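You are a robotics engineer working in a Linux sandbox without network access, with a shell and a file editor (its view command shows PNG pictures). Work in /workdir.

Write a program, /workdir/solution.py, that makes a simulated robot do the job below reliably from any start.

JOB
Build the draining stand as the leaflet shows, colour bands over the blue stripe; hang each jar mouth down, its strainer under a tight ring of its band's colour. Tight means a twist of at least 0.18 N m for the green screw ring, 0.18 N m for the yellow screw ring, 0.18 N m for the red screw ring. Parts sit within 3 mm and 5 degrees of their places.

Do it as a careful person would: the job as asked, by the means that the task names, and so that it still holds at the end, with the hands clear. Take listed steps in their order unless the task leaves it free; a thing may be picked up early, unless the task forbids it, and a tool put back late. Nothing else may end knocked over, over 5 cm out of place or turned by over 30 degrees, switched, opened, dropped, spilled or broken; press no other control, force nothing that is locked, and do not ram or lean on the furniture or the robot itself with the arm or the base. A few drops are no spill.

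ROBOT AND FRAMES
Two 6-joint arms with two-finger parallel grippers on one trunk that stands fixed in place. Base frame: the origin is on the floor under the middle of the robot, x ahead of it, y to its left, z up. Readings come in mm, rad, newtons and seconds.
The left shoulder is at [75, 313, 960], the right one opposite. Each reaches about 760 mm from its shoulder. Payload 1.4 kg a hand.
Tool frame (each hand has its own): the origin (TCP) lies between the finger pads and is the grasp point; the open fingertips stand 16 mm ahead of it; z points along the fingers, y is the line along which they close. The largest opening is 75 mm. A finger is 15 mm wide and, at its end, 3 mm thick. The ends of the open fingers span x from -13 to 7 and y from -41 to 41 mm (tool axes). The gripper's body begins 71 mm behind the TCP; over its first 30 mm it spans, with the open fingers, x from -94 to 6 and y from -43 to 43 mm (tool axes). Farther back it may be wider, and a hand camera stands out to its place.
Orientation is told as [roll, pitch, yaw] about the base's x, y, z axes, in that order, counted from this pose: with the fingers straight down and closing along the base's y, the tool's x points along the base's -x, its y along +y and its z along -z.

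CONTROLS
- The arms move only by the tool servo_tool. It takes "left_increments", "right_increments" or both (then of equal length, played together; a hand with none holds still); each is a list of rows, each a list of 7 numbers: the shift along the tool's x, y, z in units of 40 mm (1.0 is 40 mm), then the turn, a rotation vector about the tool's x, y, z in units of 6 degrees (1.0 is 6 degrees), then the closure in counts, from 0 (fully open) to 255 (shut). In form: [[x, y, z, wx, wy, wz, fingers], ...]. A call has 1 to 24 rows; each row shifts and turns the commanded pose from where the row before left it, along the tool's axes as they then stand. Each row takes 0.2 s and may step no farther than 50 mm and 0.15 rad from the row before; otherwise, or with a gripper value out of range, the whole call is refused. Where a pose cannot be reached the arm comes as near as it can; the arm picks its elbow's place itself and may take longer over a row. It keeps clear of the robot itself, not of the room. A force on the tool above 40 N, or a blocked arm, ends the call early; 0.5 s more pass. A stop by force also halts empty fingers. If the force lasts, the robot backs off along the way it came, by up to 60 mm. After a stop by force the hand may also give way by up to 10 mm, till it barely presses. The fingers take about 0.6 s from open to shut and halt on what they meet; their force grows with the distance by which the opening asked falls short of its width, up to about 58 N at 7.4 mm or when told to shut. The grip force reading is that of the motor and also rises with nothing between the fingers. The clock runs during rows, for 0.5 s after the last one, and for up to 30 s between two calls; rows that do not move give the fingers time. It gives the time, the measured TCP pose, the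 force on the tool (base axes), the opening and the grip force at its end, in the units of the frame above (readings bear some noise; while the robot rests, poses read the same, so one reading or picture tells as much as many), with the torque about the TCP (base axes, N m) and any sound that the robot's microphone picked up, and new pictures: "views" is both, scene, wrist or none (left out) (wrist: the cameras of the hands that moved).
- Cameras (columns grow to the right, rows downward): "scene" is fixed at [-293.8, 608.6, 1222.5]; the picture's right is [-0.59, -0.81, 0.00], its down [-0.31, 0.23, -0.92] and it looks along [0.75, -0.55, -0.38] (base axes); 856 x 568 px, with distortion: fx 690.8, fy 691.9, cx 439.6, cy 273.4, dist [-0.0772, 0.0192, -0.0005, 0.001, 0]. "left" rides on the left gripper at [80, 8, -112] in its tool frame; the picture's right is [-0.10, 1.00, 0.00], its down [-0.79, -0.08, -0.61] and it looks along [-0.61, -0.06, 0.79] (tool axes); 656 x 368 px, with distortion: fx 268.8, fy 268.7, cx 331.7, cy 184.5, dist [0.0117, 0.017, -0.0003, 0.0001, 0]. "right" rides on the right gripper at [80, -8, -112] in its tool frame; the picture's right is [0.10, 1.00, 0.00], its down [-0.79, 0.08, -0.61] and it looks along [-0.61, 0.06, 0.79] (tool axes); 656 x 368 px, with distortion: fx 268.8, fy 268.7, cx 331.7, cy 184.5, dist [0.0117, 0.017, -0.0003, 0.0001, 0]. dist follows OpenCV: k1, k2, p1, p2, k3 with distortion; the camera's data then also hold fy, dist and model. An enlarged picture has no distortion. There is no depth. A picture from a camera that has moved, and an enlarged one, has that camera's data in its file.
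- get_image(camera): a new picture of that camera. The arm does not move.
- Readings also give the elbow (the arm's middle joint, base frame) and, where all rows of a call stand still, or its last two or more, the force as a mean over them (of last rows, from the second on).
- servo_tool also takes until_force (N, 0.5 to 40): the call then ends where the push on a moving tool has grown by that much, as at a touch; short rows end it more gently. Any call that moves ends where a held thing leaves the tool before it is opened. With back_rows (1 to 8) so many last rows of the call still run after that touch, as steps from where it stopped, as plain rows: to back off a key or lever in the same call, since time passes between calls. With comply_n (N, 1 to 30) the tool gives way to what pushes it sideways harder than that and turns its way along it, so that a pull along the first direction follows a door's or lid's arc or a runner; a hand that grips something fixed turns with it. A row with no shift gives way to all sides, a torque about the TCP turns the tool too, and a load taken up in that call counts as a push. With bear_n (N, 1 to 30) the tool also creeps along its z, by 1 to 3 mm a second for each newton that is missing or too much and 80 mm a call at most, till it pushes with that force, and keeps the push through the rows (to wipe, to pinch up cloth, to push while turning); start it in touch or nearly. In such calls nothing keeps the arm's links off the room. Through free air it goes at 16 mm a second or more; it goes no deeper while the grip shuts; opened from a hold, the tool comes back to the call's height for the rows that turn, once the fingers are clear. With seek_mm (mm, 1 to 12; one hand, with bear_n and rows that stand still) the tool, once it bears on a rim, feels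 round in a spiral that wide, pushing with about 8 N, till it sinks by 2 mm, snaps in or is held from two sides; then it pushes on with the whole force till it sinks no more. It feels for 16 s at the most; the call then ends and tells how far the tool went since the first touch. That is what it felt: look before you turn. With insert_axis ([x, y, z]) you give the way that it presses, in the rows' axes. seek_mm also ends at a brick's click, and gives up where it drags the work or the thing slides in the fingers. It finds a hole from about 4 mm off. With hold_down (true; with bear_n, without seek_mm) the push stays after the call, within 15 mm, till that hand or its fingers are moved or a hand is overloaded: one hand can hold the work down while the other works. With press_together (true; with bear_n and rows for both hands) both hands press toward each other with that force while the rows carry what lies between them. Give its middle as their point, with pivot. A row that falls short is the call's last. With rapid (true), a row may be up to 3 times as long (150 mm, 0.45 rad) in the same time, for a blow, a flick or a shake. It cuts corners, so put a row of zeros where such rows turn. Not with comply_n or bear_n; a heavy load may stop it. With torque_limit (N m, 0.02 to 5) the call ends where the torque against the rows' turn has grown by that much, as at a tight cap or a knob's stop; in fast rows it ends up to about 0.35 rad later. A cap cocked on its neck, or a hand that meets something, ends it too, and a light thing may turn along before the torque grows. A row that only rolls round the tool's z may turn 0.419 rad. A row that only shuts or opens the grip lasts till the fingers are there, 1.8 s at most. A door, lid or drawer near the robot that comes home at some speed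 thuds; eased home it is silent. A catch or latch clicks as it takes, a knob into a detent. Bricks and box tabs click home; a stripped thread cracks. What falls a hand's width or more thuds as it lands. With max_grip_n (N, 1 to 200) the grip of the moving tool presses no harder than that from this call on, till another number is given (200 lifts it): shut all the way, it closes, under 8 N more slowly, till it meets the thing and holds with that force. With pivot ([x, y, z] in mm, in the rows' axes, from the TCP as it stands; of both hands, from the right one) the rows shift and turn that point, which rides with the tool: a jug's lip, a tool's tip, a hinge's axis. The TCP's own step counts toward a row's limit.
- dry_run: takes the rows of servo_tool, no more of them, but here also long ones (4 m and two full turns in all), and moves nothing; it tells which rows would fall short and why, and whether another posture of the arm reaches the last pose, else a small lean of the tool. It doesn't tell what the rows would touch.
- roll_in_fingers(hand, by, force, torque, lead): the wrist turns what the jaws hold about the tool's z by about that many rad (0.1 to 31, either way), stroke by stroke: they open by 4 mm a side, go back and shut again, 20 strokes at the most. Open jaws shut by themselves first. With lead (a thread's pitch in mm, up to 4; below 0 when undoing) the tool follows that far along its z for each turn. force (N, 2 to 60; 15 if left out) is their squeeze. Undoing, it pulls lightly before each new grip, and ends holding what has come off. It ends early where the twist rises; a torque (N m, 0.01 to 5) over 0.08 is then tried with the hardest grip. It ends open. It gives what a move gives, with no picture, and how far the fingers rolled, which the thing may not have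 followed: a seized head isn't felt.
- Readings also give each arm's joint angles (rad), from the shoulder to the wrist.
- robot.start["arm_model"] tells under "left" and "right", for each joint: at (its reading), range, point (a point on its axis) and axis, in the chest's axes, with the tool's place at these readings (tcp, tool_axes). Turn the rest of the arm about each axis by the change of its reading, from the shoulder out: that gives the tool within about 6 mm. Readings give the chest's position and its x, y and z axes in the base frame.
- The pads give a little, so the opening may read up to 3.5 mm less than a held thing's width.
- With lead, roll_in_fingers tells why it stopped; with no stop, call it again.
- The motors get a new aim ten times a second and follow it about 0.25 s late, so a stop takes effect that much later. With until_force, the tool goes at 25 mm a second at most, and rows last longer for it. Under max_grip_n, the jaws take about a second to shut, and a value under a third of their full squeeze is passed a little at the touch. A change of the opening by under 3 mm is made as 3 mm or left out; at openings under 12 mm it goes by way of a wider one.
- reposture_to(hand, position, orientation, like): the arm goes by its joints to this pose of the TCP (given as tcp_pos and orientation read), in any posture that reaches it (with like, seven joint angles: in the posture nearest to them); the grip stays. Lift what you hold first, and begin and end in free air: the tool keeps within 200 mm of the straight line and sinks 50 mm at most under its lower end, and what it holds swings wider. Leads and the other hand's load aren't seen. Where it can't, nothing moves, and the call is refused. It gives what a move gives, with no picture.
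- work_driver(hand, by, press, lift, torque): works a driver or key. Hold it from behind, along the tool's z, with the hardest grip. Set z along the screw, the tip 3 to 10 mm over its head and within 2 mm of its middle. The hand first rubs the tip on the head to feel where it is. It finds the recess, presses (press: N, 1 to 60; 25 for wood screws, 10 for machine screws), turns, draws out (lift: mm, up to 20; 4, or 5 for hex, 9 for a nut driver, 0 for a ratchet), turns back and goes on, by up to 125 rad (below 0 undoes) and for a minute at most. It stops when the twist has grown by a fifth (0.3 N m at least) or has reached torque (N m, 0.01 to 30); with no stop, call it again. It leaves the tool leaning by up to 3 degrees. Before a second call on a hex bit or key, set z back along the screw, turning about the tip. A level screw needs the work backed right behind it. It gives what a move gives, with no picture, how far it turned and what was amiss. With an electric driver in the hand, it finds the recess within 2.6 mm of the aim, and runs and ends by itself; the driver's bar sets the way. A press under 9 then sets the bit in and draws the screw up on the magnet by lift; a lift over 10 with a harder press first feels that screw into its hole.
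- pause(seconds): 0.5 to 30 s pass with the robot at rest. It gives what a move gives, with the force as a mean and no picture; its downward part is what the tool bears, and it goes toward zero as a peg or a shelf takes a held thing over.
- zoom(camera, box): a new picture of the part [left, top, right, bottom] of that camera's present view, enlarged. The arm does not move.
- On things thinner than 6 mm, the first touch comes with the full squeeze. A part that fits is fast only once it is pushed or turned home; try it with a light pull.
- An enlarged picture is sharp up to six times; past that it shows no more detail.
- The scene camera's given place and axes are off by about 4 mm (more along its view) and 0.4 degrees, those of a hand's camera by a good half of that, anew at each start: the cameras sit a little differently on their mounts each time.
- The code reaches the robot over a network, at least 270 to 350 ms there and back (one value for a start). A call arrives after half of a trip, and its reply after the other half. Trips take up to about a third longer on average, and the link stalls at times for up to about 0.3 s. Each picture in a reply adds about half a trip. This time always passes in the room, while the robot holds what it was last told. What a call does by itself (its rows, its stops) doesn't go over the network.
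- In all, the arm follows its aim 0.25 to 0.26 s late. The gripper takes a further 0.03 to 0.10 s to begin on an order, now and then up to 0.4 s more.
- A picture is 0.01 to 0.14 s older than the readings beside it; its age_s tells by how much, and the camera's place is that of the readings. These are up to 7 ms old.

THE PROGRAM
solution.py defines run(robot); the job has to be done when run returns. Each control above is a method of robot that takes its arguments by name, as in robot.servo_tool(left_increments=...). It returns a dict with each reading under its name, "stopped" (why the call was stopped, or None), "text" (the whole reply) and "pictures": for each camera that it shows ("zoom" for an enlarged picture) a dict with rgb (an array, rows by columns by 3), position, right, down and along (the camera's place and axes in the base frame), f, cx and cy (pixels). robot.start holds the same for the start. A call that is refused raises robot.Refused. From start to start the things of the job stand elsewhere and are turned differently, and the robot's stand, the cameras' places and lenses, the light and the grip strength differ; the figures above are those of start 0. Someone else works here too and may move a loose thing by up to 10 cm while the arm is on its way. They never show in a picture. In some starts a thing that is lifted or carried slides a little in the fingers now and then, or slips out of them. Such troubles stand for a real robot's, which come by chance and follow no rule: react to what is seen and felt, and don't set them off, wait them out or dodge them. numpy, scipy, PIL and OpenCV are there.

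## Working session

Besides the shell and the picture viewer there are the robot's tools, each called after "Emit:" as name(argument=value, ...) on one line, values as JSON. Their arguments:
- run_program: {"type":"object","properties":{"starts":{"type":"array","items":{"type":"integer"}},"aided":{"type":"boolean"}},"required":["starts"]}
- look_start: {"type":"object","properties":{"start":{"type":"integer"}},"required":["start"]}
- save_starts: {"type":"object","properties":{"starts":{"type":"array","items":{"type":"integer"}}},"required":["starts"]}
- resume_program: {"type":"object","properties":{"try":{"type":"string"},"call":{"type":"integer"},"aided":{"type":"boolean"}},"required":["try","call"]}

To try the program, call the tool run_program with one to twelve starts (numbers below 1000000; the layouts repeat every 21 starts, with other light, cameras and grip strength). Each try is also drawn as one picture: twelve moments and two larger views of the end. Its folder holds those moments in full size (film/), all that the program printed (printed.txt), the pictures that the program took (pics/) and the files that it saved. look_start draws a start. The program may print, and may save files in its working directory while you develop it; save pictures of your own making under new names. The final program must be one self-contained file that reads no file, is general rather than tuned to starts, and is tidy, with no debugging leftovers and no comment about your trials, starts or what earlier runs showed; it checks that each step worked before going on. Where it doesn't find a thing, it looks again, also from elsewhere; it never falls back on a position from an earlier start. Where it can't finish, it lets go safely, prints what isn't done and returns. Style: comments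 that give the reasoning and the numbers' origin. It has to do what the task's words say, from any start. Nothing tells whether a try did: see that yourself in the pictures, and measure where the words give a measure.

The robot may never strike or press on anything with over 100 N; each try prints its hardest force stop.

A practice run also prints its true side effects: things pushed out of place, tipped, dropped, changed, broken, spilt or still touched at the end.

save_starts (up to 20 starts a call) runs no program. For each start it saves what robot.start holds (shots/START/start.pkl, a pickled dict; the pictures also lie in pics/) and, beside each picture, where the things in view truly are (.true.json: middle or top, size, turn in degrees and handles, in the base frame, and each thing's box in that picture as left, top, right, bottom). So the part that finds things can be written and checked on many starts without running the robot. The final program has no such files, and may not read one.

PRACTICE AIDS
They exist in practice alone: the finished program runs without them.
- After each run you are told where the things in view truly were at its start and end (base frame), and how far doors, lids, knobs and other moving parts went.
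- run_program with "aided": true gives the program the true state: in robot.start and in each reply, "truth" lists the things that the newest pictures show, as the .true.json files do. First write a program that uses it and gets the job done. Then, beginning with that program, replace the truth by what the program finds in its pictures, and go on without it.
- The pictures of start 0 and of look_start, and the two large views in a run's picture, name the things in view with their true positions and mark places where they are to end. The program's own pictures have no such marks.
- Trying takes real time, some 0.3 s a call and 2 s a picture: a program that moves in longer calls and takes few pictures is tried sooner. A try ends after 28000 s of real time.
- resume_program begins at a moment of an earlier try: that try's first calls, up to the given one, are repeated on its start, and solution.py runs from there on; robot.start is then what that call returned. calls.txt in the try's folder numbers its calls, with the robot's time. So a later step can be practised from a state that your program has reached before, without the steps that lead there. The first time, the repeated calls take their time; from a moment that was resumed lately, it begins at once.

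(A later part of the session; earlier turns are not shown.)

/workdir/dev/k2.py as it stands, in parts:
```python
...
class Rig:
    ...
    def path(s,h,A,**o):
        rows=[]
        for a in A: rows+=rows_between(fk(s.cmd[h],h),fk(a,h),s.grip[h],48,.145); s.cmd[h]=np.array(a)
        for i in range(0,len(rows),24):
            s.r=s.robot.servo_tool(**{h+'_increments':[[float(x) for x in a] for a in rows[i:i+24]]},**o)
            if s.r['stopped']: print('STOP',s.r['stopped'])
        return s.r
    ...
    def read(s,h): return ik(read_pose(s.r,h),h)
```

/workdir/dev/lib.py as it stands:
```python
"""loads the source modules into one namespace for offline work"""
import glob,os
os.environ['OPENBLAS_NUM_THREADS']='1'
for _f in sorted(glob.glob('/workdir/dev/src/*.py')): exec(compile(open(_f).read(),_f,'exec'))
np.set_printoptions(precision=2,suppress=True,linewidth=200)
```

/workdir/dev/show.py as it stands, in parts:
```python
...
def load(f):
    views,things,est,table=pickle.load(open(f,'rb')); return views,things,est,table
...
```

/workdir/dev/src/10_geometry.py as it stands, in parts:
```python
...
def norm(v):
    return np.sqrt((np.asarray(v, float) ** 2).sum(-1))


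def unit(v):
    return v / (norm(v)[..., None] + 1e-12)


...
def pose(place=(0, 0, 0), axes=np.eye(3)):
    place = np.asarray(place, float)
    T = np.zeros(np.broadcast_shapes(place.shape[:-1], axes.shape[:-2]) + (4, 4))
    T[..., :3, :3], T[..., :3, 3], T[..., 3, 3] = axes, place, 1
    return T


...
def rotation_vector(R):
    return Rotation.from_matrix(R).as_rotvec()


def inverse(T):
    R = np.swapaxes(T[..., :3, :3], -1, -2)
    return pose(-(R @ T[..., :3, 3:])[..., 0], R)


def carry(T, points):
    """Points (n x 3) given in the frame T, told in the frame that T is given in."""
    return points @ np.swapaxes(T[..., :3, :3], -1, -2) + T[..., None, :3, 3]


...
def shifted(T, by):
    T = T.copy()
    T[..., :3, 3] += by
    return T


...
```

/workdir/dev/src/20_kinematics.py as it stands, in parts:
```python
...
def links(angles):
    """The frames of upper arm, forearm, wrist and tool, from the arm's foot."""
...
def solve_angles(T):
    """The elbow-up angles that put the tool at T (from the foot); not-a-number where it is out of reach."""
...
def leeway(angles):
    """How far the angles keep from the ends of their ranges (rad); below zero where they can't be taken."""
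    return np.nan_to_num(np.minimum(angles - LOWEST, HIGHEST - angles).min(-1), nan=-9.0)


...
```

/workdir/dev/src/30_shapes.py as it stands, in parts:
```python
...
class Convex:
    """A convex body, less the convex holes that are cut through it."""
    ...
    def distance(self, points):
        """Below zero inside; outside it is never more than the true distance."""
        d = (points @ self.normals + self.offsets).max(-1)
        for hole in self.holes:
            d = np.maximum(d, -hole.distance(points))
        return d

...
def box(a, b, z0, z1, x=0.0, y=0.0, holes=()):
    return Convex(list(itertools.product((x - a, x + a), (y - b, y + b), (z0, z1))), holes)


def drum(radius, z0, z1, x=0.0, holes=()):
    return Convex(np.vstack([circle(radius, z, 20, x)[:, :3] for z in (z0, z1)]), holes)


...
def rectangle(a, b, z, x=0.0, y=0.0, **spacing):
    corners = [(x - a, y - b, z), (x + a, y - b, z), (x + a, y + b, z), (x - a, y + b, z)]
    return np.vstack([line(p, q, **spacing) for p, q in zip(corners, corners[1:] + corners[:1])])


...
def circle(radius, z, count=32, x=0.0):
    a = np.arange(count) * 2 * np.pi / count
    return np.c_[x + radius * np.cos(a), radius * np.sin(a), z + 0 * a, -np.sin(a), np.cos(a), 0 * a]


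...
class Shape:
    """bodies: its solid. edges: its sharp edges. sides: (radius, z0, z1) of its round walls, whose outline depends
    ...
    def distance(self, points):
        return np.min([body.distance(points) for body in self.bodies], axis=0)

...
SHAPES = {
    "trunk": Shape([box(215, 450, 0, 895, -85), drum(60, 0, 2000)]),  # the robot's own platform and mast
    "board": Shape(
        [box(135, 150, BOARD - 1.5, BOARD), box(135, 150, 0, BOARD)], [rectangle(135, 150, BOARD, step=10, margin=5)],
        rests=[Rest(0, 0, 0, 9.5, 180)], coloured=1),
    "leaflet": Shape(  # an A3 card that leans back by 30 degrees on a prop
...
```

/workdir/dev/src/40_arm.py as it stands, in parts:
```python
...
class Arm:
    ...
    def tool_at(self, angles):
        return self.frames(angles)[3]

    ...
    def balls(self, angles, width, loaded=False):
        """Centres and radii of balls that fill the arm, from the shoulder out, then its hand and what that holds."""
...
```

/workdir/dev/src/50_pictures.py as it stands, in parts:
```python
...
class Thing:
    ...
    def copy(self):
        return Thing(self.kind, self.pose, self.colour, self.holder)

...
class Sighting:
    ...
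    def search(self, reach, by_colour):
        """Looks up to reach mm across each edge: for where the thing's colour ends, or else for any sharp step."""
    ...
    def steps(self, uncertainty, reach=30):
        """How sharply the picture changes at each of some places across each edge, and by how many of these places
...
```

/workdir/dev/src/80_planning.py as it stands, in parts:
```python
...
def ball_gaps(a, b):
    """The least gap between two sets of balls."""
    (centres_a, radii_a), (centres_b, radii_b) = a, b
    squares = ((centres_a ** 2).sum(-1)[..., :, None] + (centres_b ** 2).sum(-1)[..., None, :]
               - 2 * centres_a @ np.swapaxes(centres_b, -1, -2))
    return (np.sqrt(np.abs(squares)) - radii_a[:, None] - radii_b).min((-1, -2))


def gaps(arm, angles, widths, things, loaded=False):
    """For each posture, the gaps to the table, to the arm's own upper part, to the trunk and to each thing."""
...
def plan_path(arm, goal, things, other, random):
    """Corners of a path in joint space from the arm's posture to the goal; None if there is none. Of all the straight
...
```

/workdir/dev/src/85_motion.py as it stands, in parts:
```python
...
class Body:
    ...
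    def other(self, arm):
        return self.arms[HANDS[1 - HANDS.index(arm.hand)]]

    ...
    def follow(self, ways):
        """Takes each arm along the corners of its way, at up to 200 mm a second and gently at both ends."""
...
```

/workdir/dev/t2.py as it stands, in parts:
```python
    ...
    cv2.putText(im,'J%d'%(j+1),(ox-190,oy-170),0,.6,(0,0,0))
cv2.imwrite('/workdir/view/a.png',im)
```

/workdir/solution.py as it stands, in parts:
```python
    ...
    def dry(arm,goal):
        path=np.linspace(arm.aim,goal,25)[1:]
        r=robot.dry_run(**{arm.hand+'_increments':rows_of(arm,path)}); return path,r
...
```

View /workdir/runs/022_start16/film.png

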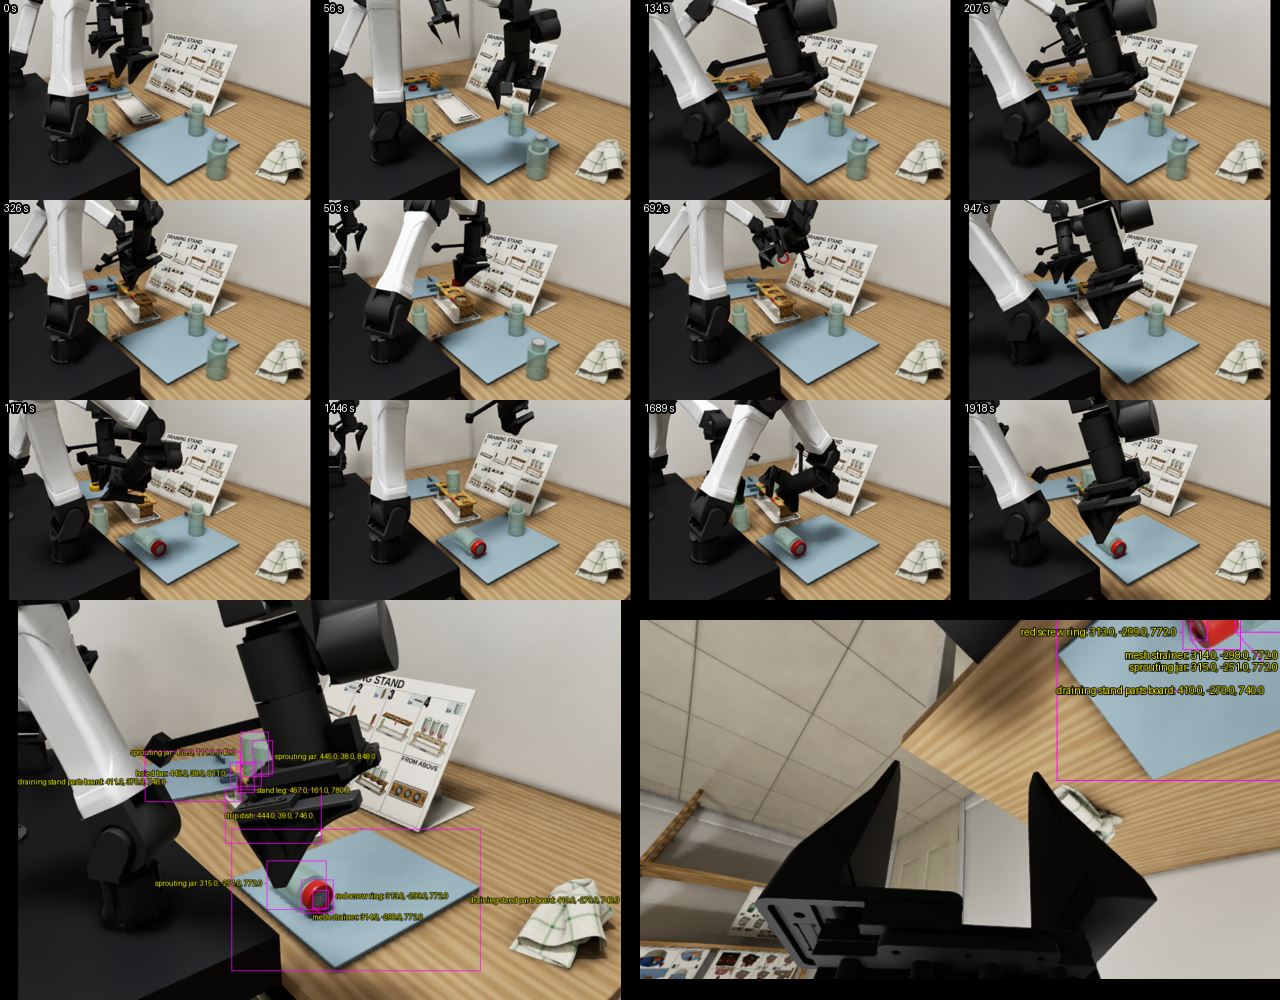

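```bash
cd /workdir/dev; cat > t_dry2.py <<'E'
from lib import *
import pickle,re
out,La,Ra=pickle.load(open('/workdir/runs/023_start10/dry.pkl','rb'))
st=pickle.load(open('/workdir/shots/10/start.pkl','rb')); arms={h:Arm(h,st) for h in HANDS}
for a in arms.values(): a.errors=a.errors*0
OK=[];BAD=[]
for h,p,t in out:
    m=re.search(r'\(row (\d+): ([^;]*); short by ([\d.]+) mm and ([\d.]+)',t); k=int(m.group(1))-1 if m else 24
    s=np.array([1,1,1,1,1,1]) if h=='left' else np.array([-1,1,1,1,-1,-1])
    OK+=list(p[:k]*s)
    if m and 'body' in m.group(2): BAD.append((p[k]*s,(p[k-1] if k else PARKED[h])*s,float(m.group(3)),float(m.group(4))))
OK=np.array(OK); B=np.array([b[0] for b in BAD]); P=np.array([b[1] for b in BAD])
pickle.dump((OK,B,P,np.array([b[2:] for b in BAD])),open('guard.pkl','wb'))
a=arms['left']
plate=box(215,450,0,895,-85); mast=drum(60,0,2000); base=Convex(drum(45,890,1000).corners+[60,300,0])
def feats(q):
    c,r=a.balls(q,75); upper,hand=len(LINK_BALLS[0]),sum(map(len,LINK_BALLS))
    f=[ball_gaps((c[:,:upper],r[:upper]),(c[:,hand:],r[hand:]))]
    for b in (plate,mast): f.append((b.distance(c[:,upper-1:])-r[upper-1:]).min(-1))
    f.append((base.distance(c[:,hand-4:])-r[hand-4:]).min(-1))
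    return np.array(f).T
FO,FB=feats(OK[::3]),feats(B)
print('ok mins',FO.min(0),np.percentile(FO,[0.1,1,5],axis=0))
i=np.argsort(-FB.min(1))
for k in i[:45]: print((B[k]/DEG).round(),FB[k].round(),BAD[k][2:])
E
python t_dry2.py
```

```text
ok mins [-20.   -35.31 -58.47 -16.31] [[ -9.85 -24.26 -16.27  -3.34]
 [  1.18  -4.54  41.07  11.76]
 [ 16.15  21.95  98.78  26.2 ]]
[-55.  39. 118.  75. -34.  29.] [ 74.  38. 118. 103.] (4.0, 0.035)
[-14.  57. 158. -81. -76. 110.] [ 66.  34. 231.  63.] (4.0, 0.017)
[ 10.  -9. 153.  34. -24. -70.] [ 74.  32. 194.  67.] (9.0, 0.035)
[-49.  16. 140.  48. -35.  60.] [ 94.  31. 143.  91.] (14.0, 0.175)
[  4.  42. 115.  79. -11.  13.] [ 36.  31. 292.  57.] (4.0, 0.052)
[-24.  34. 139.  49. -43.  59.] [ 98.  31. 210.  62.] (6.0, 0.122)
[-41.  40. 127.  69. -37.  52.] [ 95.  30. 163.  73.] (12.0, 0.157)
[  2.  18. 131.  62. -27.  26.] [ 52.  30. 240.  79.] (7.0, 0.157)
[ 35.  46. 156. -17.  64. -63.] [ 75.  29. 264.  81.] (9.0, 0.052)
[ -8.  47. 130.  72. -53.  44.] [ 93.  28. 280.  61.] (11.0, 0.157)
[-37.  50. 114.  71. -67. -70.] [116.  27. 182.  85.] (3.0, 0.017)
[ -2.   8. 135.  58.  -3.  38.] [ 54.  27. 214.  52.] (12.0, 0.14)
[-18.  29. 123.  71. -12.  -9.] [ 26.  28. 217.  62.] (7.0, 0.07)
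[-17.  47. 111.  78.  29. -19.] [ 62.  25. 154.  95.] (15.0, 0.07)
[-25.  30. 132.  65. -37. -39.] [ 24.  24. 178.  40.] (5.0, 0.105)
[-49.  23. 136.  58. -34.  19.] [ 26.  23. 144.  62.] (8.0, 0.122)
[ 18.  17. 152.  41.  57. -40.] [ 39.  22. 180.  64.] (14.0, 0.087)
[ -2.  50. 157. -75.  60. -50.] [131.  21. 186.  78.] (14.0, 0.052)
[-22.  16. 146.  28.  40. -96.] [114.  19. 117.  93.] (19.0, 0.07)
[-49.  30. 135.  74. -48.  45.] [ 64.  18. 139.  53.] (9.0, 0.105)
[ 12.  22. 150.  -2.  62. -11.] [ 61.  18. 236.  47.] (13.0, 0.052)
[-75.  23. 123. -15. -51.  -4.] [228.  18.  37. 223.] (8.0, 0.017)
[-55.   3. 162. -58. -18. -32.] [127.  16.  94.  71.] (16.0, 0.052)
[ 32.  16. 124.  74. -38. -40.] [ 32.  15. 272.  62.] (3.0, 0.052)
[  4.  18. 135.  54.  -1.  14.] [ 15.  29. 243.  37.] (7.0, 0.052)
[-59.  14. 142.  44. -50.  59.] [103.  14. 108. 105.] (11.0, 0.105)
[-18. -59. 148.  61. -25. -69.] [ 14.  41. 137.  31.] (3.0, 0.017)
[-56.  38. 104.  66.   9.  51.] [148.  13.  84. 163.] (12.0, 0.07)
[-67.  48. 111.  78. -70.  43.] [106.  12.  72. 175.] (12.0, 0.07)
[ 80.   6. 136.  50.  26.  35.] [ 38.   9. 251.  55.] (6.0, 0.035)
[-66.  17. 143. -20. -34.  -6.] [168.   9.  79. 148.] (30.0, 0.07)
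[ 17.  29. 134.  61.  39.  -5.] [  8.  27. 223.  49.] (13.0, 0.07)
[-42. -45. 154.  55. -22. -56.] [  8.  10. 121.  25.] (9.0, 0.035)
[ 25.  15. 126.  68. -34. -23.] [ 17.   8. 260.  50.] (4.0, 0.087)
[-72.  54.  99.  54. -66.  48.] [128.   7.  49. 250.] (26.0, 0.105)
[ 48.  -3. 159.  19.  56. -24.] [  7.  19. 206.  16.] (4.0, 0.035)
[-45.  39. 132. -12.  71.  41.] [207.   6.  77. 189.] (31.0, 0.122)
[-74.   8. 156. -35. -29.  20.] [137.   6.  42.  97.] (22.0, 0.07)
[ 61.  30. 132.  43.  44.   8.] [ 40.   5. 329.  49.] (11.0, 0.07)
[ 72.   3. 151.  21.  44. -66.] [101.   5. 233. 108.] (2.0, 0.07)
[ 19.  26. 126.  67. -23. -27.] [ 28.   4. 277.  63.] (5.0, 0.052)
[ 59.  -3. 145.  36.  15. -66.] [101.   4. 209. 103.] (9.0, 0.087)
[ 20.   7. 136.  59. -20.  24.] [ 30.   3. 227.  50.] (16.0, 0.279)
[-10. -19. 143.  66. -34. -49.] [  3.  15. 179.  13.] (4.0, 0.052)
[  9.  -5. 145.  59.  13. -97.] [ 29.   2. 200.  31.] (10.0, 0.07)
```

```bash
cd /workdir/dev; cat > t_dry3.py <<'E'
from lib import *
import pickle
from scipy.optimize import minimize
OK,B,P,S=pickle.load(open('guard.pkl','rb'))
def seg(p,a,b):
    d=b-a; t=np.clip(((p-a)*d).sum(-1)/(d*d).sum(-1),0,1); return norm(p-a-t[...,None]*d)
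def pts(q):
    u,f,w,t=links(q); F=pose(FOOT['left'])
    return [F@x for x in (u,f,w,t)]
def boxd(p,x1,z1,y1=450,z0=-1e4):
    d=np.stack([p[...,0]-x1,np.abs(p[...,1])-y1,np.maximum(p[...,2]-z1,z0-p[...,2])],-1); return norm(np.maximum(d,0))+np.minimum(d.max(-1),0)
def feats(Fr,x):
    u,f,w,t=Fr
    H=carry(t,np.array([(x[0],0,z) for z in np.linspace(x[1],x[2],7)]))
    plate=boxd(H,130,x[3],x[4],x[9]).min(-1)-x[5]
    base=seg(H,np.array([60,300,895.]),np.array([60,300,960.])).min(-1)-x[6]
    up=seg(H,u[:,None,:3,3],f[:,None,:3,3]).min(-1)-x[7]
    A=np.concatenate([H,np.linspace(f[:,:3,3],w[:,:3,3],6,axis=1)],1)
    mast=(norm(A[...,:2]-[x[10],0])).min(-1)-x[8]
    return np.stack([plate,base,up,mast],-1)
near=OK[::2]; x0=np.array([-44,-166,-20,895,450,75,100,90,100,850,0.])
FO=pts(near); k=feats(FO,x0).min(-1)<60; near=near[k]; FO=pts(near); FB=pts(B); print(len(near),len(B))
def loss(x):
    o,b=feats(FO,x).min(-1),feats(FB,x).min(-1)
    return np.logaddexp(0,-o/3).sum()+6*np.logaddexp(0,b/3).sum()+(((x-x0)/40)**2).sum()
r=minimize(loss,x0,method='Powell',options=dict(xtol=0.3,ftol=1e-4)); x=r.x; print(r.fun,x.round())
o,b=feats(FO,x),feats(FB,x)
print('ok lowest',np.sort(o.min(-1))[[0,5,20,50,100]].round(),'bad highest',np.sort(b.min(-1))[::-1][:12].round(),np.bincount(b.argmin(-1)))
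for k in np.argsort(-b.min(-1))[:8]: print((B[k]/DEG).round(),b[k].round(),S[k])
E
python t_dry3.py
```

```text
1622 144
1492.3294945145744 [  -3. -113.  -72.  838.  384.  130.  132.   90.   95.  842.  -61.]
ok lowest [-64. -41. -27. -18.  -9.] bad highest [30. 26. 25. 25. 23. 19. 17. 12. 10.  9.  8.  8.] [113  30   0   1]
[ 10. -43. 137.  55. -37. -10.] [ 83.  30.  58. 180.] [4.   0.04]
[ -2. -67. 141.  45.  16.   4.] [112.  26.  59. 210.] [10.    0.07]
[-22. -55. 135.  62. -47. -11.] [110.  25.  57. 229.] [5.   0.05]
[ 82.  43. 125.  56.  55. -82.] [ 25. 129. 147. 427.] [8.  0.1]
[ 41. -26. 140.  51.   1. -15.] [ 23.  25.  48. 148.] [8. 0.]
[ 69. -32. 138.  56.   8. -10.] [ 41.  19.  43. 109.] [5.   0.05]
[-21. -12. 144.  41. -34.   1.] [ 17.  31.  54. 229.] [8.   0.07]
[ 12. -25. 136.  62. -14. -16.] [ 41.  12.  35. 189.] [4.   0.02]
```

```bash
cd /workdir/dev; cat > /workdir/solution.py <<'E'
import sys,re
sys.path.insert(0,'/workdir/dev')
from devrun import *
def rows_of(arm,tools):
    tools=np.concatenate([links(arm.aim)[3][None],tools]); steps=inverse(tools[:-1])@tools[1:]
    return np.c_[steps[:,:3,3]/40,rotation_vector(steps[:,:3,:3])/(6*DEG),np.zeros(len(steps))].tolist()
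def run(robot):
    w=Job(robot); L,R=w.arms['left'],w.arms['right']
    for a in (L,R): a.errors=a.errors*0
    w.follow({a:[PARKED[a.hand]] for a in (L,R)})
    seed=int(abs(robot.start['left_tcp_pos'][0]*10+robot.start['right_tcp_pos'][1]*10)); rng=np.random.default_rng(seed); out=[]
    def probe(arm,q0,way,n=20,step=7):
        T=shifted(links(q0)[3],np.outer(np.arange(n),way*step)); q=solve_angles(T); ok=np.cumprod(leeway(q)>0).astype(bool)
        if ok.sum()<8: return
        q=q[ok]; path=np.vstack([np.linspace(arm.aim,q0,5)[1:-1],q])
        try: r=robot.dry_run(**{arm.hand+'_increments':rows_of(arm,links(path)[3])})
        except robot.Refused as e: return
        out.append((arm.hand,path,w.other(arm).angles.copy(),r['text']))
    t0=time.time()
    while len(out)<700 and time.time()-t0<400:
        arm=(L,R)[len(out)%2]
        g=rng.uniform(LOWEST,HIGHEST); T=arm.tool_at(g)
        if T[2,3]<740 or T[2,2]>0.1 or T[0,3]<100 or T[2,3]>1080: continue
        gap=gaps(arm,g[None],75,[])[0]
        if gap[1:].min()<40: continue
        way=unit(np.array([-1,rng.normal()*.4,rng.normal()*.4])); q=solve_angles(shifted(links(g)[3],100*way))
        if leeway(q)<0 or gaps(arm,q[None],75,[])[0][1:].min()>15: continue
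        probe(arm,g,way)
    for k in range(8):
        a,b=((L,R),(R,L))[k%2]
        while True:
            g=rng.uniform(LOWEST,HIGHEST); T=b.tool_at(g)
            if 920<T[2,3]<1050 and T[2,2]<0.1 and 330<T[0,3]<480 and abs(T[1,3])<120 and leeway(g)>.1 and gaps(b,g[None],75,[UNKNOWN])[0].min()>44: break
        w.follow({x:[PARKED[x.hand]] for x in (L,R)})
        try: w.follow({b:plan_path(b,g,[UNKNOWN],a,rng)[1:]})
        except Mishap as e: print(e); break
        n=len(out); B=b.balls(b.angles,75); t0=time.time()
        while len(out)<n+50 and time.time()-t0<40:
            g=rng.uniform(LOWEST,HIGHEST); T=a.tool_at(g)
            if T[2,3]<760 or T[2,2]>0.4 or T[0,3]<200 or gaps(a,g[None],75,[])[0][1:].min()<44: continue
            if not 50<ball_gaps(a.balls(g,75),B)<90: continue
            way=unit(rng.normal(size=3)); q=solve_angles(shifted(links(g)[3],100*way))
            if leeway(q)<0 or ball_gaps(a.balls(q,75),B)>5: continue
            probe(a,g,way)
    pickle.dump(out,open('dry.pkl','wb')); print(len(out))
E

```

```text
(no output)
```

Emit:
run_program(starts=[10])

```text
start 10: the program crashed; ended at 4 s after 1 calls; force stops 0; side effects: none; picture: runs/024_start10/film.png
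truly, at the start (base frame, mm): drip dish middle [472.0, 40.0, 746.0], turned -96.0 degrees; holed bar middle [456.0, 425.0, 765.0], turned -1.0 degrees; stand leg middle [544.0, 313.0, 785.0], turned -91.0 degrees; stand leg middle [542.0, 253.0, 785.0], turned -91.0 degrees; sprouting jar middle [309.0, -14.0, 786.0], turned 170.0 degrees; mesh strainer middle [331.0, 70.0, 741.0], turned 148.0 degrees; sprouting jar middle [603.0, -108.0, 786.0], turned -147.0 degrees; mesh strainer middle [403.0, -204.0, 751.0], turned 105.0 degrees; sprouting jar middle [446.0, -384.0, 796.0], turned -76.0 degrees; mesh strainer middle [738.0, -368.0, 741.0], turned -96.0 degrees; green screw ring middle [507.0, 503.0, 743.0], turned -174.0 degrees; yellow screw ring middle [354.0, 317.0, 753.0], turned -91.0 degrees; red screw ring middle [444.0, 315.0, 753.0], turned -91.0 degrees; draining stand parts board middle [446.0, -269.0, 740.0], turned -93.0 degrees; draining stand parts board middle [454.0, 345.0, 748.0], turned -91.0 degrees
truly, at the end (base frame, mm): drip dish middle [472.0, 40.0, 746.0], turned -96.0 degrees; holed bar middle [456.0, 425.0, 765.0], turned -1.0 degrees; stand leg middle [544.0, 313.0, 785.0], turned -91.0 degrees; stand leg middle [542.0, 253.0, 785.0], turned -91.0 degrees; sprouting jar middle [309.0, -14.0, 786.0], turned 170.0 degrees; mesh strainer middle [331.0, 70.0, 741.0], turned 148.0 degrees; sprouting jar middle [603.0, -108.0, 786.0], turned -147.0 degrees; mesh strainer middle [403.0, -204.0, 751.0], turned 105.0 degrees; sprouting jar middle [446.0, -384.0, 796.0], turned -76.0 degrees; mesh strainer middle [738.0, -368.0, 741.0], turned -96.0 degrees; green screw ring middle [507.0, 503.0, 743.0], turned -174.0 degrees;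 yellow screw ring middle [354.0, 317.0, 753.0], turned -91.0 degrees; red screw ring middle [444.0, 315.0, 753.0], turned -91.0 degrees; draining stand parts board middle [454.0, 345.0, 748.0], turned -91.0 degrees; draining stand parts board middle [446.0, -269.0, 740.0], turned -93.0 degrees
Traceback (most recent call last):
  File "solution.py", line 28, in run
    probe(arm,g,way)
    ~~~~~^^^^^^^^^^^
  File "solution.py", line 13, in probe
    T=shifted(links(q0)[3],np.outer(np.arange(n),way*step)); q=solve_angles(T); ok=np.cumprod(leeway(q)>0).astype(bool)
  File "/workdir/dev/src/10_geometry.py", line 76, in shifted
    T[..., :3, 3] += by
ValueError: non-broadcastable output operand with shape (3,) doesn't match the broadcast shape (20,3)
```

```bash
cd /workdir/dev; sed -i 's|T=shifted(links(q0)\[3\],np.outer(np.arange(n),way\*step))|T=pose(np.outer(np.arange(n),way*step))@links(q0)[3]|' /workdir/solution.py; mkdir -p /tmp/m && cd /tmp/m && cat > t.py <<'E'
import runpy,pickle,sys,time
src=open('/workdir/solution.py').read().replace('len(out)<700','len(out)<10').replace('n+50','n+3')
ns={}; exec(src,ns); 
class R:
    start=pickle.load(open('/workdir/shots/10/start.pkl','rb'))
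    class Refused(Exception): pass
    def dry_run(s,**k): return {'text':''}
def follow(w,ways):
    for a,c in ways.items(): a.aim=a.angles=c[-1]
ns['Job'].follow=follow
t=time.time(); ns['run'](R()); print(time.time()-t)
E
python t.py
```

```text
34
7.023922920227051
```

Emit:
run_program(starts=[10], aided=true)

```text
start 10: the program ran to its end; ended at 485 s after 738 calls; force stops 0; side effects: none; picture: runs/025_start10/film.png
truly, at the start (base frame, mm): drip dish middle [472.0, 40.0, 746.0], turned -96.0 degrees; holed bar middle [456.0, 425.0, 765.0], turned -1.0 degrees; stand leg middle [544.0, 313.0, 785.0], turned -91.0 degrees; stand leg middle [542.0, 253.0, 785.0], turned -91.0 degrees; sprouting jar middle [309.0, -14.0, 786.0], turned 170.0 degrees; mesh strainer middle [331.0, 70.0, 741.0], turned 148.0 degrees; sprouting jar middle [603.0, -108.0, 786.0], turned -147.0 degrees; mesh strainer middle [403.0, -204.0, 751.0], turned 105.0 degrees; sprouting jar middle [446.0, -384.0, 796.0], turned -76.0 degrees; mesh strainer middle [738.0, -368.0, 741.0], turned -96.0 degrees; green screw ring middle [507.0, 503.0, 743.0], turned -174.0 degrees; yellow screw ring middle [354.0, 317.0, 753.0], turned -91.0 degrees; red screw ring middle [444.0, 315.0, 753.0], turned -91.0 degrees; draining stand parts board middle [446.0, -269.0, 740.0], turned -93.0 degrees; draining stand parts board middle [454.0, 345.0, 748.0], turned -91.0 degrees
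truly, at the end (base frame, mm): drip dish middle [472.0, 40.0, 746.0], turned -96.0 degrees; holed bar middle [456.0, 425.0, 765.0], turned -1.0 degrees; stand leg middle [544.0, 313.0, 785.0], turned -91.0 degrees; stand leg middle [542.0, 253.0, 785.0], turned -91.0 degrees; sprouting jar middle [309.0, -14.0, 786.0], turned 170.0 degrees; mesh strainer middle [331.0, 70.0, 741.0], turned 148.0 degrees; sprouting jar middle [603.0, -108.0, 786.0], turned -147.0 degrees; mesh strainer middle [403.0, -204.0, 751.0], turned 105.0 degrees; sprouting jar middle [446.0, -384.0, 796.0], turned -76.0 degrees; mesh strainer middle [738.0, -368.0, 741.0], turned -96.0 degrees; green screw ring middle [507.0, 503.0, 743.0], turned -174.0 degrees; yellow screw ring middle [354.0, 317.0, 753.0], turned -91.0 degrees; red screw ring middle [444.0, 315.0, 753.0], turned -91.0 degrees; draining stand leaflet middle [774.0, 9.0, 868.0], turned -90.0 degrees; draining stand parts board middle [446.0, -269.0, 740.0], turned -93.0 degrees; draining stand parts board middle [454.0, 345.0, 748.0], turned -91.0 degrees
716
```

```bash
cd /workdir/dev; cat > t_dry4.py <<'E'
from lib import *
import pickle,re,collections
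out=pickle.load(open('/workdir/runs/025_start10/dry.pkl','rb'))
st=pickle.load(open('/workdir/shots/10/start.pkl','rb')); arms={h:Arm(h,st) for h in HANDS}
for a in arms.values(): a.errors=a.errors*0
C=collections.Counter(); OK=[];E=[];EA=[];OKA=[]
for h,p,o,t in out:
    m=re.search(r'\(row (\d+): ([^;]*); short by ([\d.]+) mm and ([\d.]+)',t); k=int(m.group(1))-1 if m else len(p)
    C[(m.group(2)[-10:] if m else 'ok',k>3)]+=1
    s=np.array([1,1,1,1,1,1]) if h=='left' else np.array([-1,1,1,1,-1,-1])
    parked=np.abs(o-PARKED[HANDS[1-HANDS.index(h)]]).max()<.1
    if k>3:
        if parked: OK.append(p[k-1]*s)
        else: OKA.append((h,p[k-1],o))
        if m and 'body' in m.group(2): E.append((p[k]+p[k-1])/2*s)
        if m and 'other' in m.group(2): EA.append((h,(p[k]+p[k-1])/2,o))
print(C); E=np.array(E); OK=np.array(OK); pickle.dump((OK,E,OKA,EA),open('guard2.pkl','wb'))
a=arms['left']
plate=box(215,450,0,895,-85); mast=drum(60,0,2000); base=Convex(drum(45,890,1000).corners+[60,300,0])
def feats(q):
    c,r=a.balls(q,75); upper,hand=len(LINK_BALLS[0]),sum(map(len,LINK_BALLS)); c,r=c[:,:-7],r[:-7]
    f=[ball_gaps((c[:,:upper],r[:upper]),(c[:,hand:],r[hand:]))]
    for b in (plate,mast): f.append((b.distance(c[:,upper-1:])-r[upper-1:]).min(-1))
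    f.append((base.distance(c[:,hand-4:])-r[hand-4:]).min(-1))
    return np.array(f).T,(plate.distance(c[:,upper-1:])-r[upper-1:]).argmin(-1)+upper-1,c
F,i,c=feats(E); print(np.percentile(F.min(-1),[0,5,25,50,75,95,100]))
import matplotlib
E
python t_dry4.py 2>&1 | tail -5; cat >> t_dry4.py <<'E'
E
sed -i '/import matplotlib/d' t_dry4.py; cat >> t_dry4.py <<'E'
im=np.full((600,1300,3),255,np.uint8); T=a.tool_at(E)
for j,pt in enumerate([(0,0,0),(0,0,-90),(-44,0,-100),(-44,0,-166)]):
    G=carry(T,np.array([pt],float))[:,0]
    for g in G:
        col=(255,0,0) if 200<g[1]<380 else (0,0,255) if -100<g[1]<200 else (0,160,0)
        cv2.circle(im,(int(j*325+(g[0]-50)),int(1250-g[2])),2,col,-1)
    cv2.rectangle(im,(j*325,1250-895),(j*325+80,1250-860),(0,0,0),1)
cv2.imwrite('/workdir/view/a.png',im[...,::-1])
for h,q,o in EA[:40]:
    A,B=arms[h].balls(q,75),arms[HANDS[1-HANDS.index(h)]].balls(o,75)
    print(int(ball_gaps(A,B)),end=' ')
E
python t_dry4.py | tail -2
```

```text
[-79.28 -12.32   9.08  25.65  35.51  80.34 124.99]
Traceback (most recent call last):
  File "/workdir/dev/t_dry4.py", line 27, in <module>
    import matplotlib
ModuleNotFoundError: No module named 'matplotlib'
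[-79.28 -12.32   9.08  25.65  35.51  80.34 124.99]
-1 -3 -28 11 5 19 47 18 -2 11 -8 7 6 -1 -25 -4 -9 -7 -12 9 -12 -19 9 -12 0 2 0 -8 -5 -8 2 -1 17 -4 -2 3 -1 0 -9 8 
```

View /workdir/view/a.png

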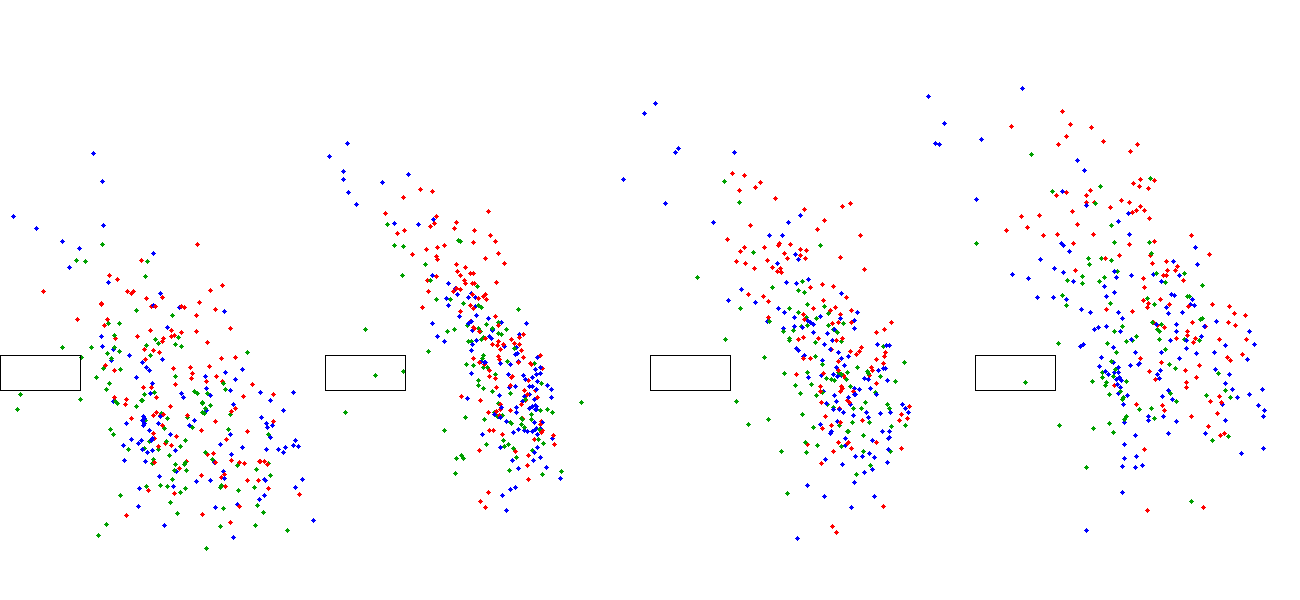

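```bash
cd /workdir/dev; cat > t_dry5.py <<'E'
from lib import *
import pickle
from scipy.optimize import least_squares
OK,E,OKA,EA=pickle.load(open('guard2.pkl','rb')); OK1,B1,P1,S=pickle.load(open('guard.pkl','rb'))
def seg(p,a,b):
    d=b-a; t=np.clip(((p-a)*d).sum(-1)/(d*d).sum(-1),0,1); return norm(p-a-t[...,None]*d)
def pts(q): return [pose(FOOT['left'])@x for x in links(q)]
def boxd(p,x1,z1,y1,z0):
    d=np.stack([p[...,0]-x1,np.abs(p[...,1])-y1,np.maximum(p[...,2]-z1,z0-p[...,2])],-1); return norm(np.maximum(d,0))+np.minimum(d.max(-1),0)
x0=np.array([130,895,400,860, 60,45,45,0,   -5,20,0,25,  -20,30,-45,45, -70,30,-68,40,  90,5,-120,45,  -44,0,-150,55, -44,0,-98,55, 55,55.])
def feats(Fr,x):
    u,f,w,t=Fr; b=x[8:32].reshape(6,4); b=np.vstack([b,b*[1,-1,1,1]])
    H=np.concatenate([carry(t,b[:,:3]),carry(w,np.array([(0,0,0.),(-70,0,64)])),carry(f,np.array([(-60,0,z) for z in(60,130,200.)]))],1); r=np.r_[b[:,3],x[32],x[32],[x[33]]*3]
    return np.stack([boxd(H,*x[:4])-r,seg(H,np.array([60,300,895.]),np.array([60,300,960.]))-x[4]-r,
      seg(H,u[:,None,:3,3],f[:,None,:3,3])-x[5]-r+999*(np.arange(len(r))>=12),norm(H[...,:2]-[x[7],0])-x[6]-r],-1)
FE,FB=pts(E),pts(B1); FO=pts(OK1[::2]); FO=pts(np.vstack([OK,OK1[::2][feats(FO,x0).min((1,2))<40]]))
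def res(x):
    return np.r_[feats(FE,x).min((1,2)),np.minimum(feats(FO,x).min((1,2)),0),np.maximum(feats(FB,x).min((1,2)),0),(x-x0)/15]
best=None; rng=np.random.default_rng(0)
for k in range(4):
    r=least_squares(res,x0+rng.normal(size=len(x0))*8*(k>0),loss='soft_l1',f_scale=3,max_nfev=40); print(r.cost)
    if best is None or r.cost<best.cost: best=r
x=best.x; print(x[:8].round(),x[8:32].reshape(6,4).round().tolist(),x[32:].round())
e=feats(FE,x); print(np.percentile(e.min((1,2)),[0,2,10,50,90,98,100]).round(1),np.bincount(e.min(1).argmin(-1)),np.bincount(e.min(2).argmin(-1)))
print(np.sort(feats(FO,x).min((1,2)))[:10].round(),np.sort(feats(FB,x).min((1,2)))[-10:].round()); pickle.dump(x,open('guardx.pkl','wb'))
E
time python t_dry5.py
```

```text
2476.630260290643
4415.221081735013
4847.205125374212
2406.0565023894837
[ 160.  857.  432.  796.   55.   42.   88. -122.] [[0.0, 38.0, 8.0, 10.0], [-11.0, 39.0, -60.0, 30.0], [-80.0, 48.0, -60.0, 20.0], [85.0, 0.0, -123.0, 16.0], [-44.0, 0.0, -174.0, 32.0], [-54.0, 28.0, -57.0, 37.0]] [44. 45.]
[-17.5  -9.2  -4.2   0.4   6.2  11.2  14.2] [253  15  51   5] [27 27 13 50  7  7 28 19 39 54 23 13  8  7  0  0  2]
[-15. -12. -11. -11.  -8.  -8.  -8.  -7.  -7.  -6.] [ 5.  8.  8.  9.  9.  9. 10. 12. 13. 14.]
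real	1m12.862s
user	1m12.530s
sys	0m0.145s
```

```bash
cd /workdir/dev; sed -n 1,94p src/30_shapes.py | grep -n "def box" -A14; cat > t_dry6.py <<'E'
from lib import *
import pickle
OK,E,OKA,EA=pickle.load(open('guard2.pkl','rb')); OK1,B1,P1,S=pickle.load(open('guard.pkl','rb'))
st=pickle.load(open('/workdir/shots/10/start.pkl','rb')); a=Arm('left',st)
for name,sh in (('old',SHAPES['trunk']),('new',Shape([box(230,440,700,865,-65),drum(90,0,2000,-122)]+[Convex(drum(58,860,990).corners+[60,y,0]) for y in(-300,300)]))):
    SHAPES['trunk']=sh
    for e in (0*USUAL_ERRORS,USUAL_ERRORS,USUAL_ERRORS+ERROR_SPREAD*np.random.default_rng(1).normal(size=24)):
        a.errors=e; g=gaps(a,E,75,[])[:,1:]; m=g.min(-1); print(name,np.percentile(m,[0,10,50,90,98,100]).round(),'self',np.percentile(m[g.argmin(-1)==0],[0,50,90,100]).round(),(g.argmin(-1)==0).sum(), gaps(a,PARKED['left'][None],75,[]).round())
E
python t_dry6.py
```

```text
55:def box(a, b, z0, z1, x=0.0, y=0.0, holes=()):
56-    return Convex(list(itertools.product((x - a, x + a), (y - b, y + b), (z0, z1))), holes)
57-
58-
59-def drum(radius, z0, z1, x=0.0, holes=()):
60-    return Convex(np.vstack([circle(radius, z, 20, x)[:, :3] for z in (z0, z1)]), holes)
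61-
62-
63-def line(a, b, step=5.0, margin=1.5):
64-    """Points along an edge, each followed by the edge's direction."""
65-    a, b = np.array(a, float), np.array(b, float)
66-    length = norm(b - a)
67-    count = max(1, round((length - 2 * margin) / step))
68-    along = margin + (np.arange(count) + 0.5) / count * (length - 2 * margin)
69-    return np.c_[a + along[:, None] * unit(b - a), np.tile(unit(b - a), (count, 1))]
old [-82. -12.  15.  31.  34.  42.] self [-11.  15.  26.  33.] 39 [[45. 45. 45.]]
old [-84. -13.  16.  30.  34.  42.] self [-11.  16.  27.  33.] 39 [[45. 45. 45.]]
old [-83. -14.  13.  28.  36.  43.] self [-10.  21.  33.  37.] 35 [[45. 45. 45.]]
new [-51. -19.  -6.   4.  12.  26.] self [-8.  5. 23. 26.] 19 [[45. 45. 45.]]
new [-52. -19.  -6.   4.  12.  26.] self [-4.  6. 19. 26.] 17 [[45. 45. 45.]]
new [-56. -22.  -8.   5.  15.  24.] self [ 9. 15. 22. 24.] 7 [[45. 45. 45.]]
```

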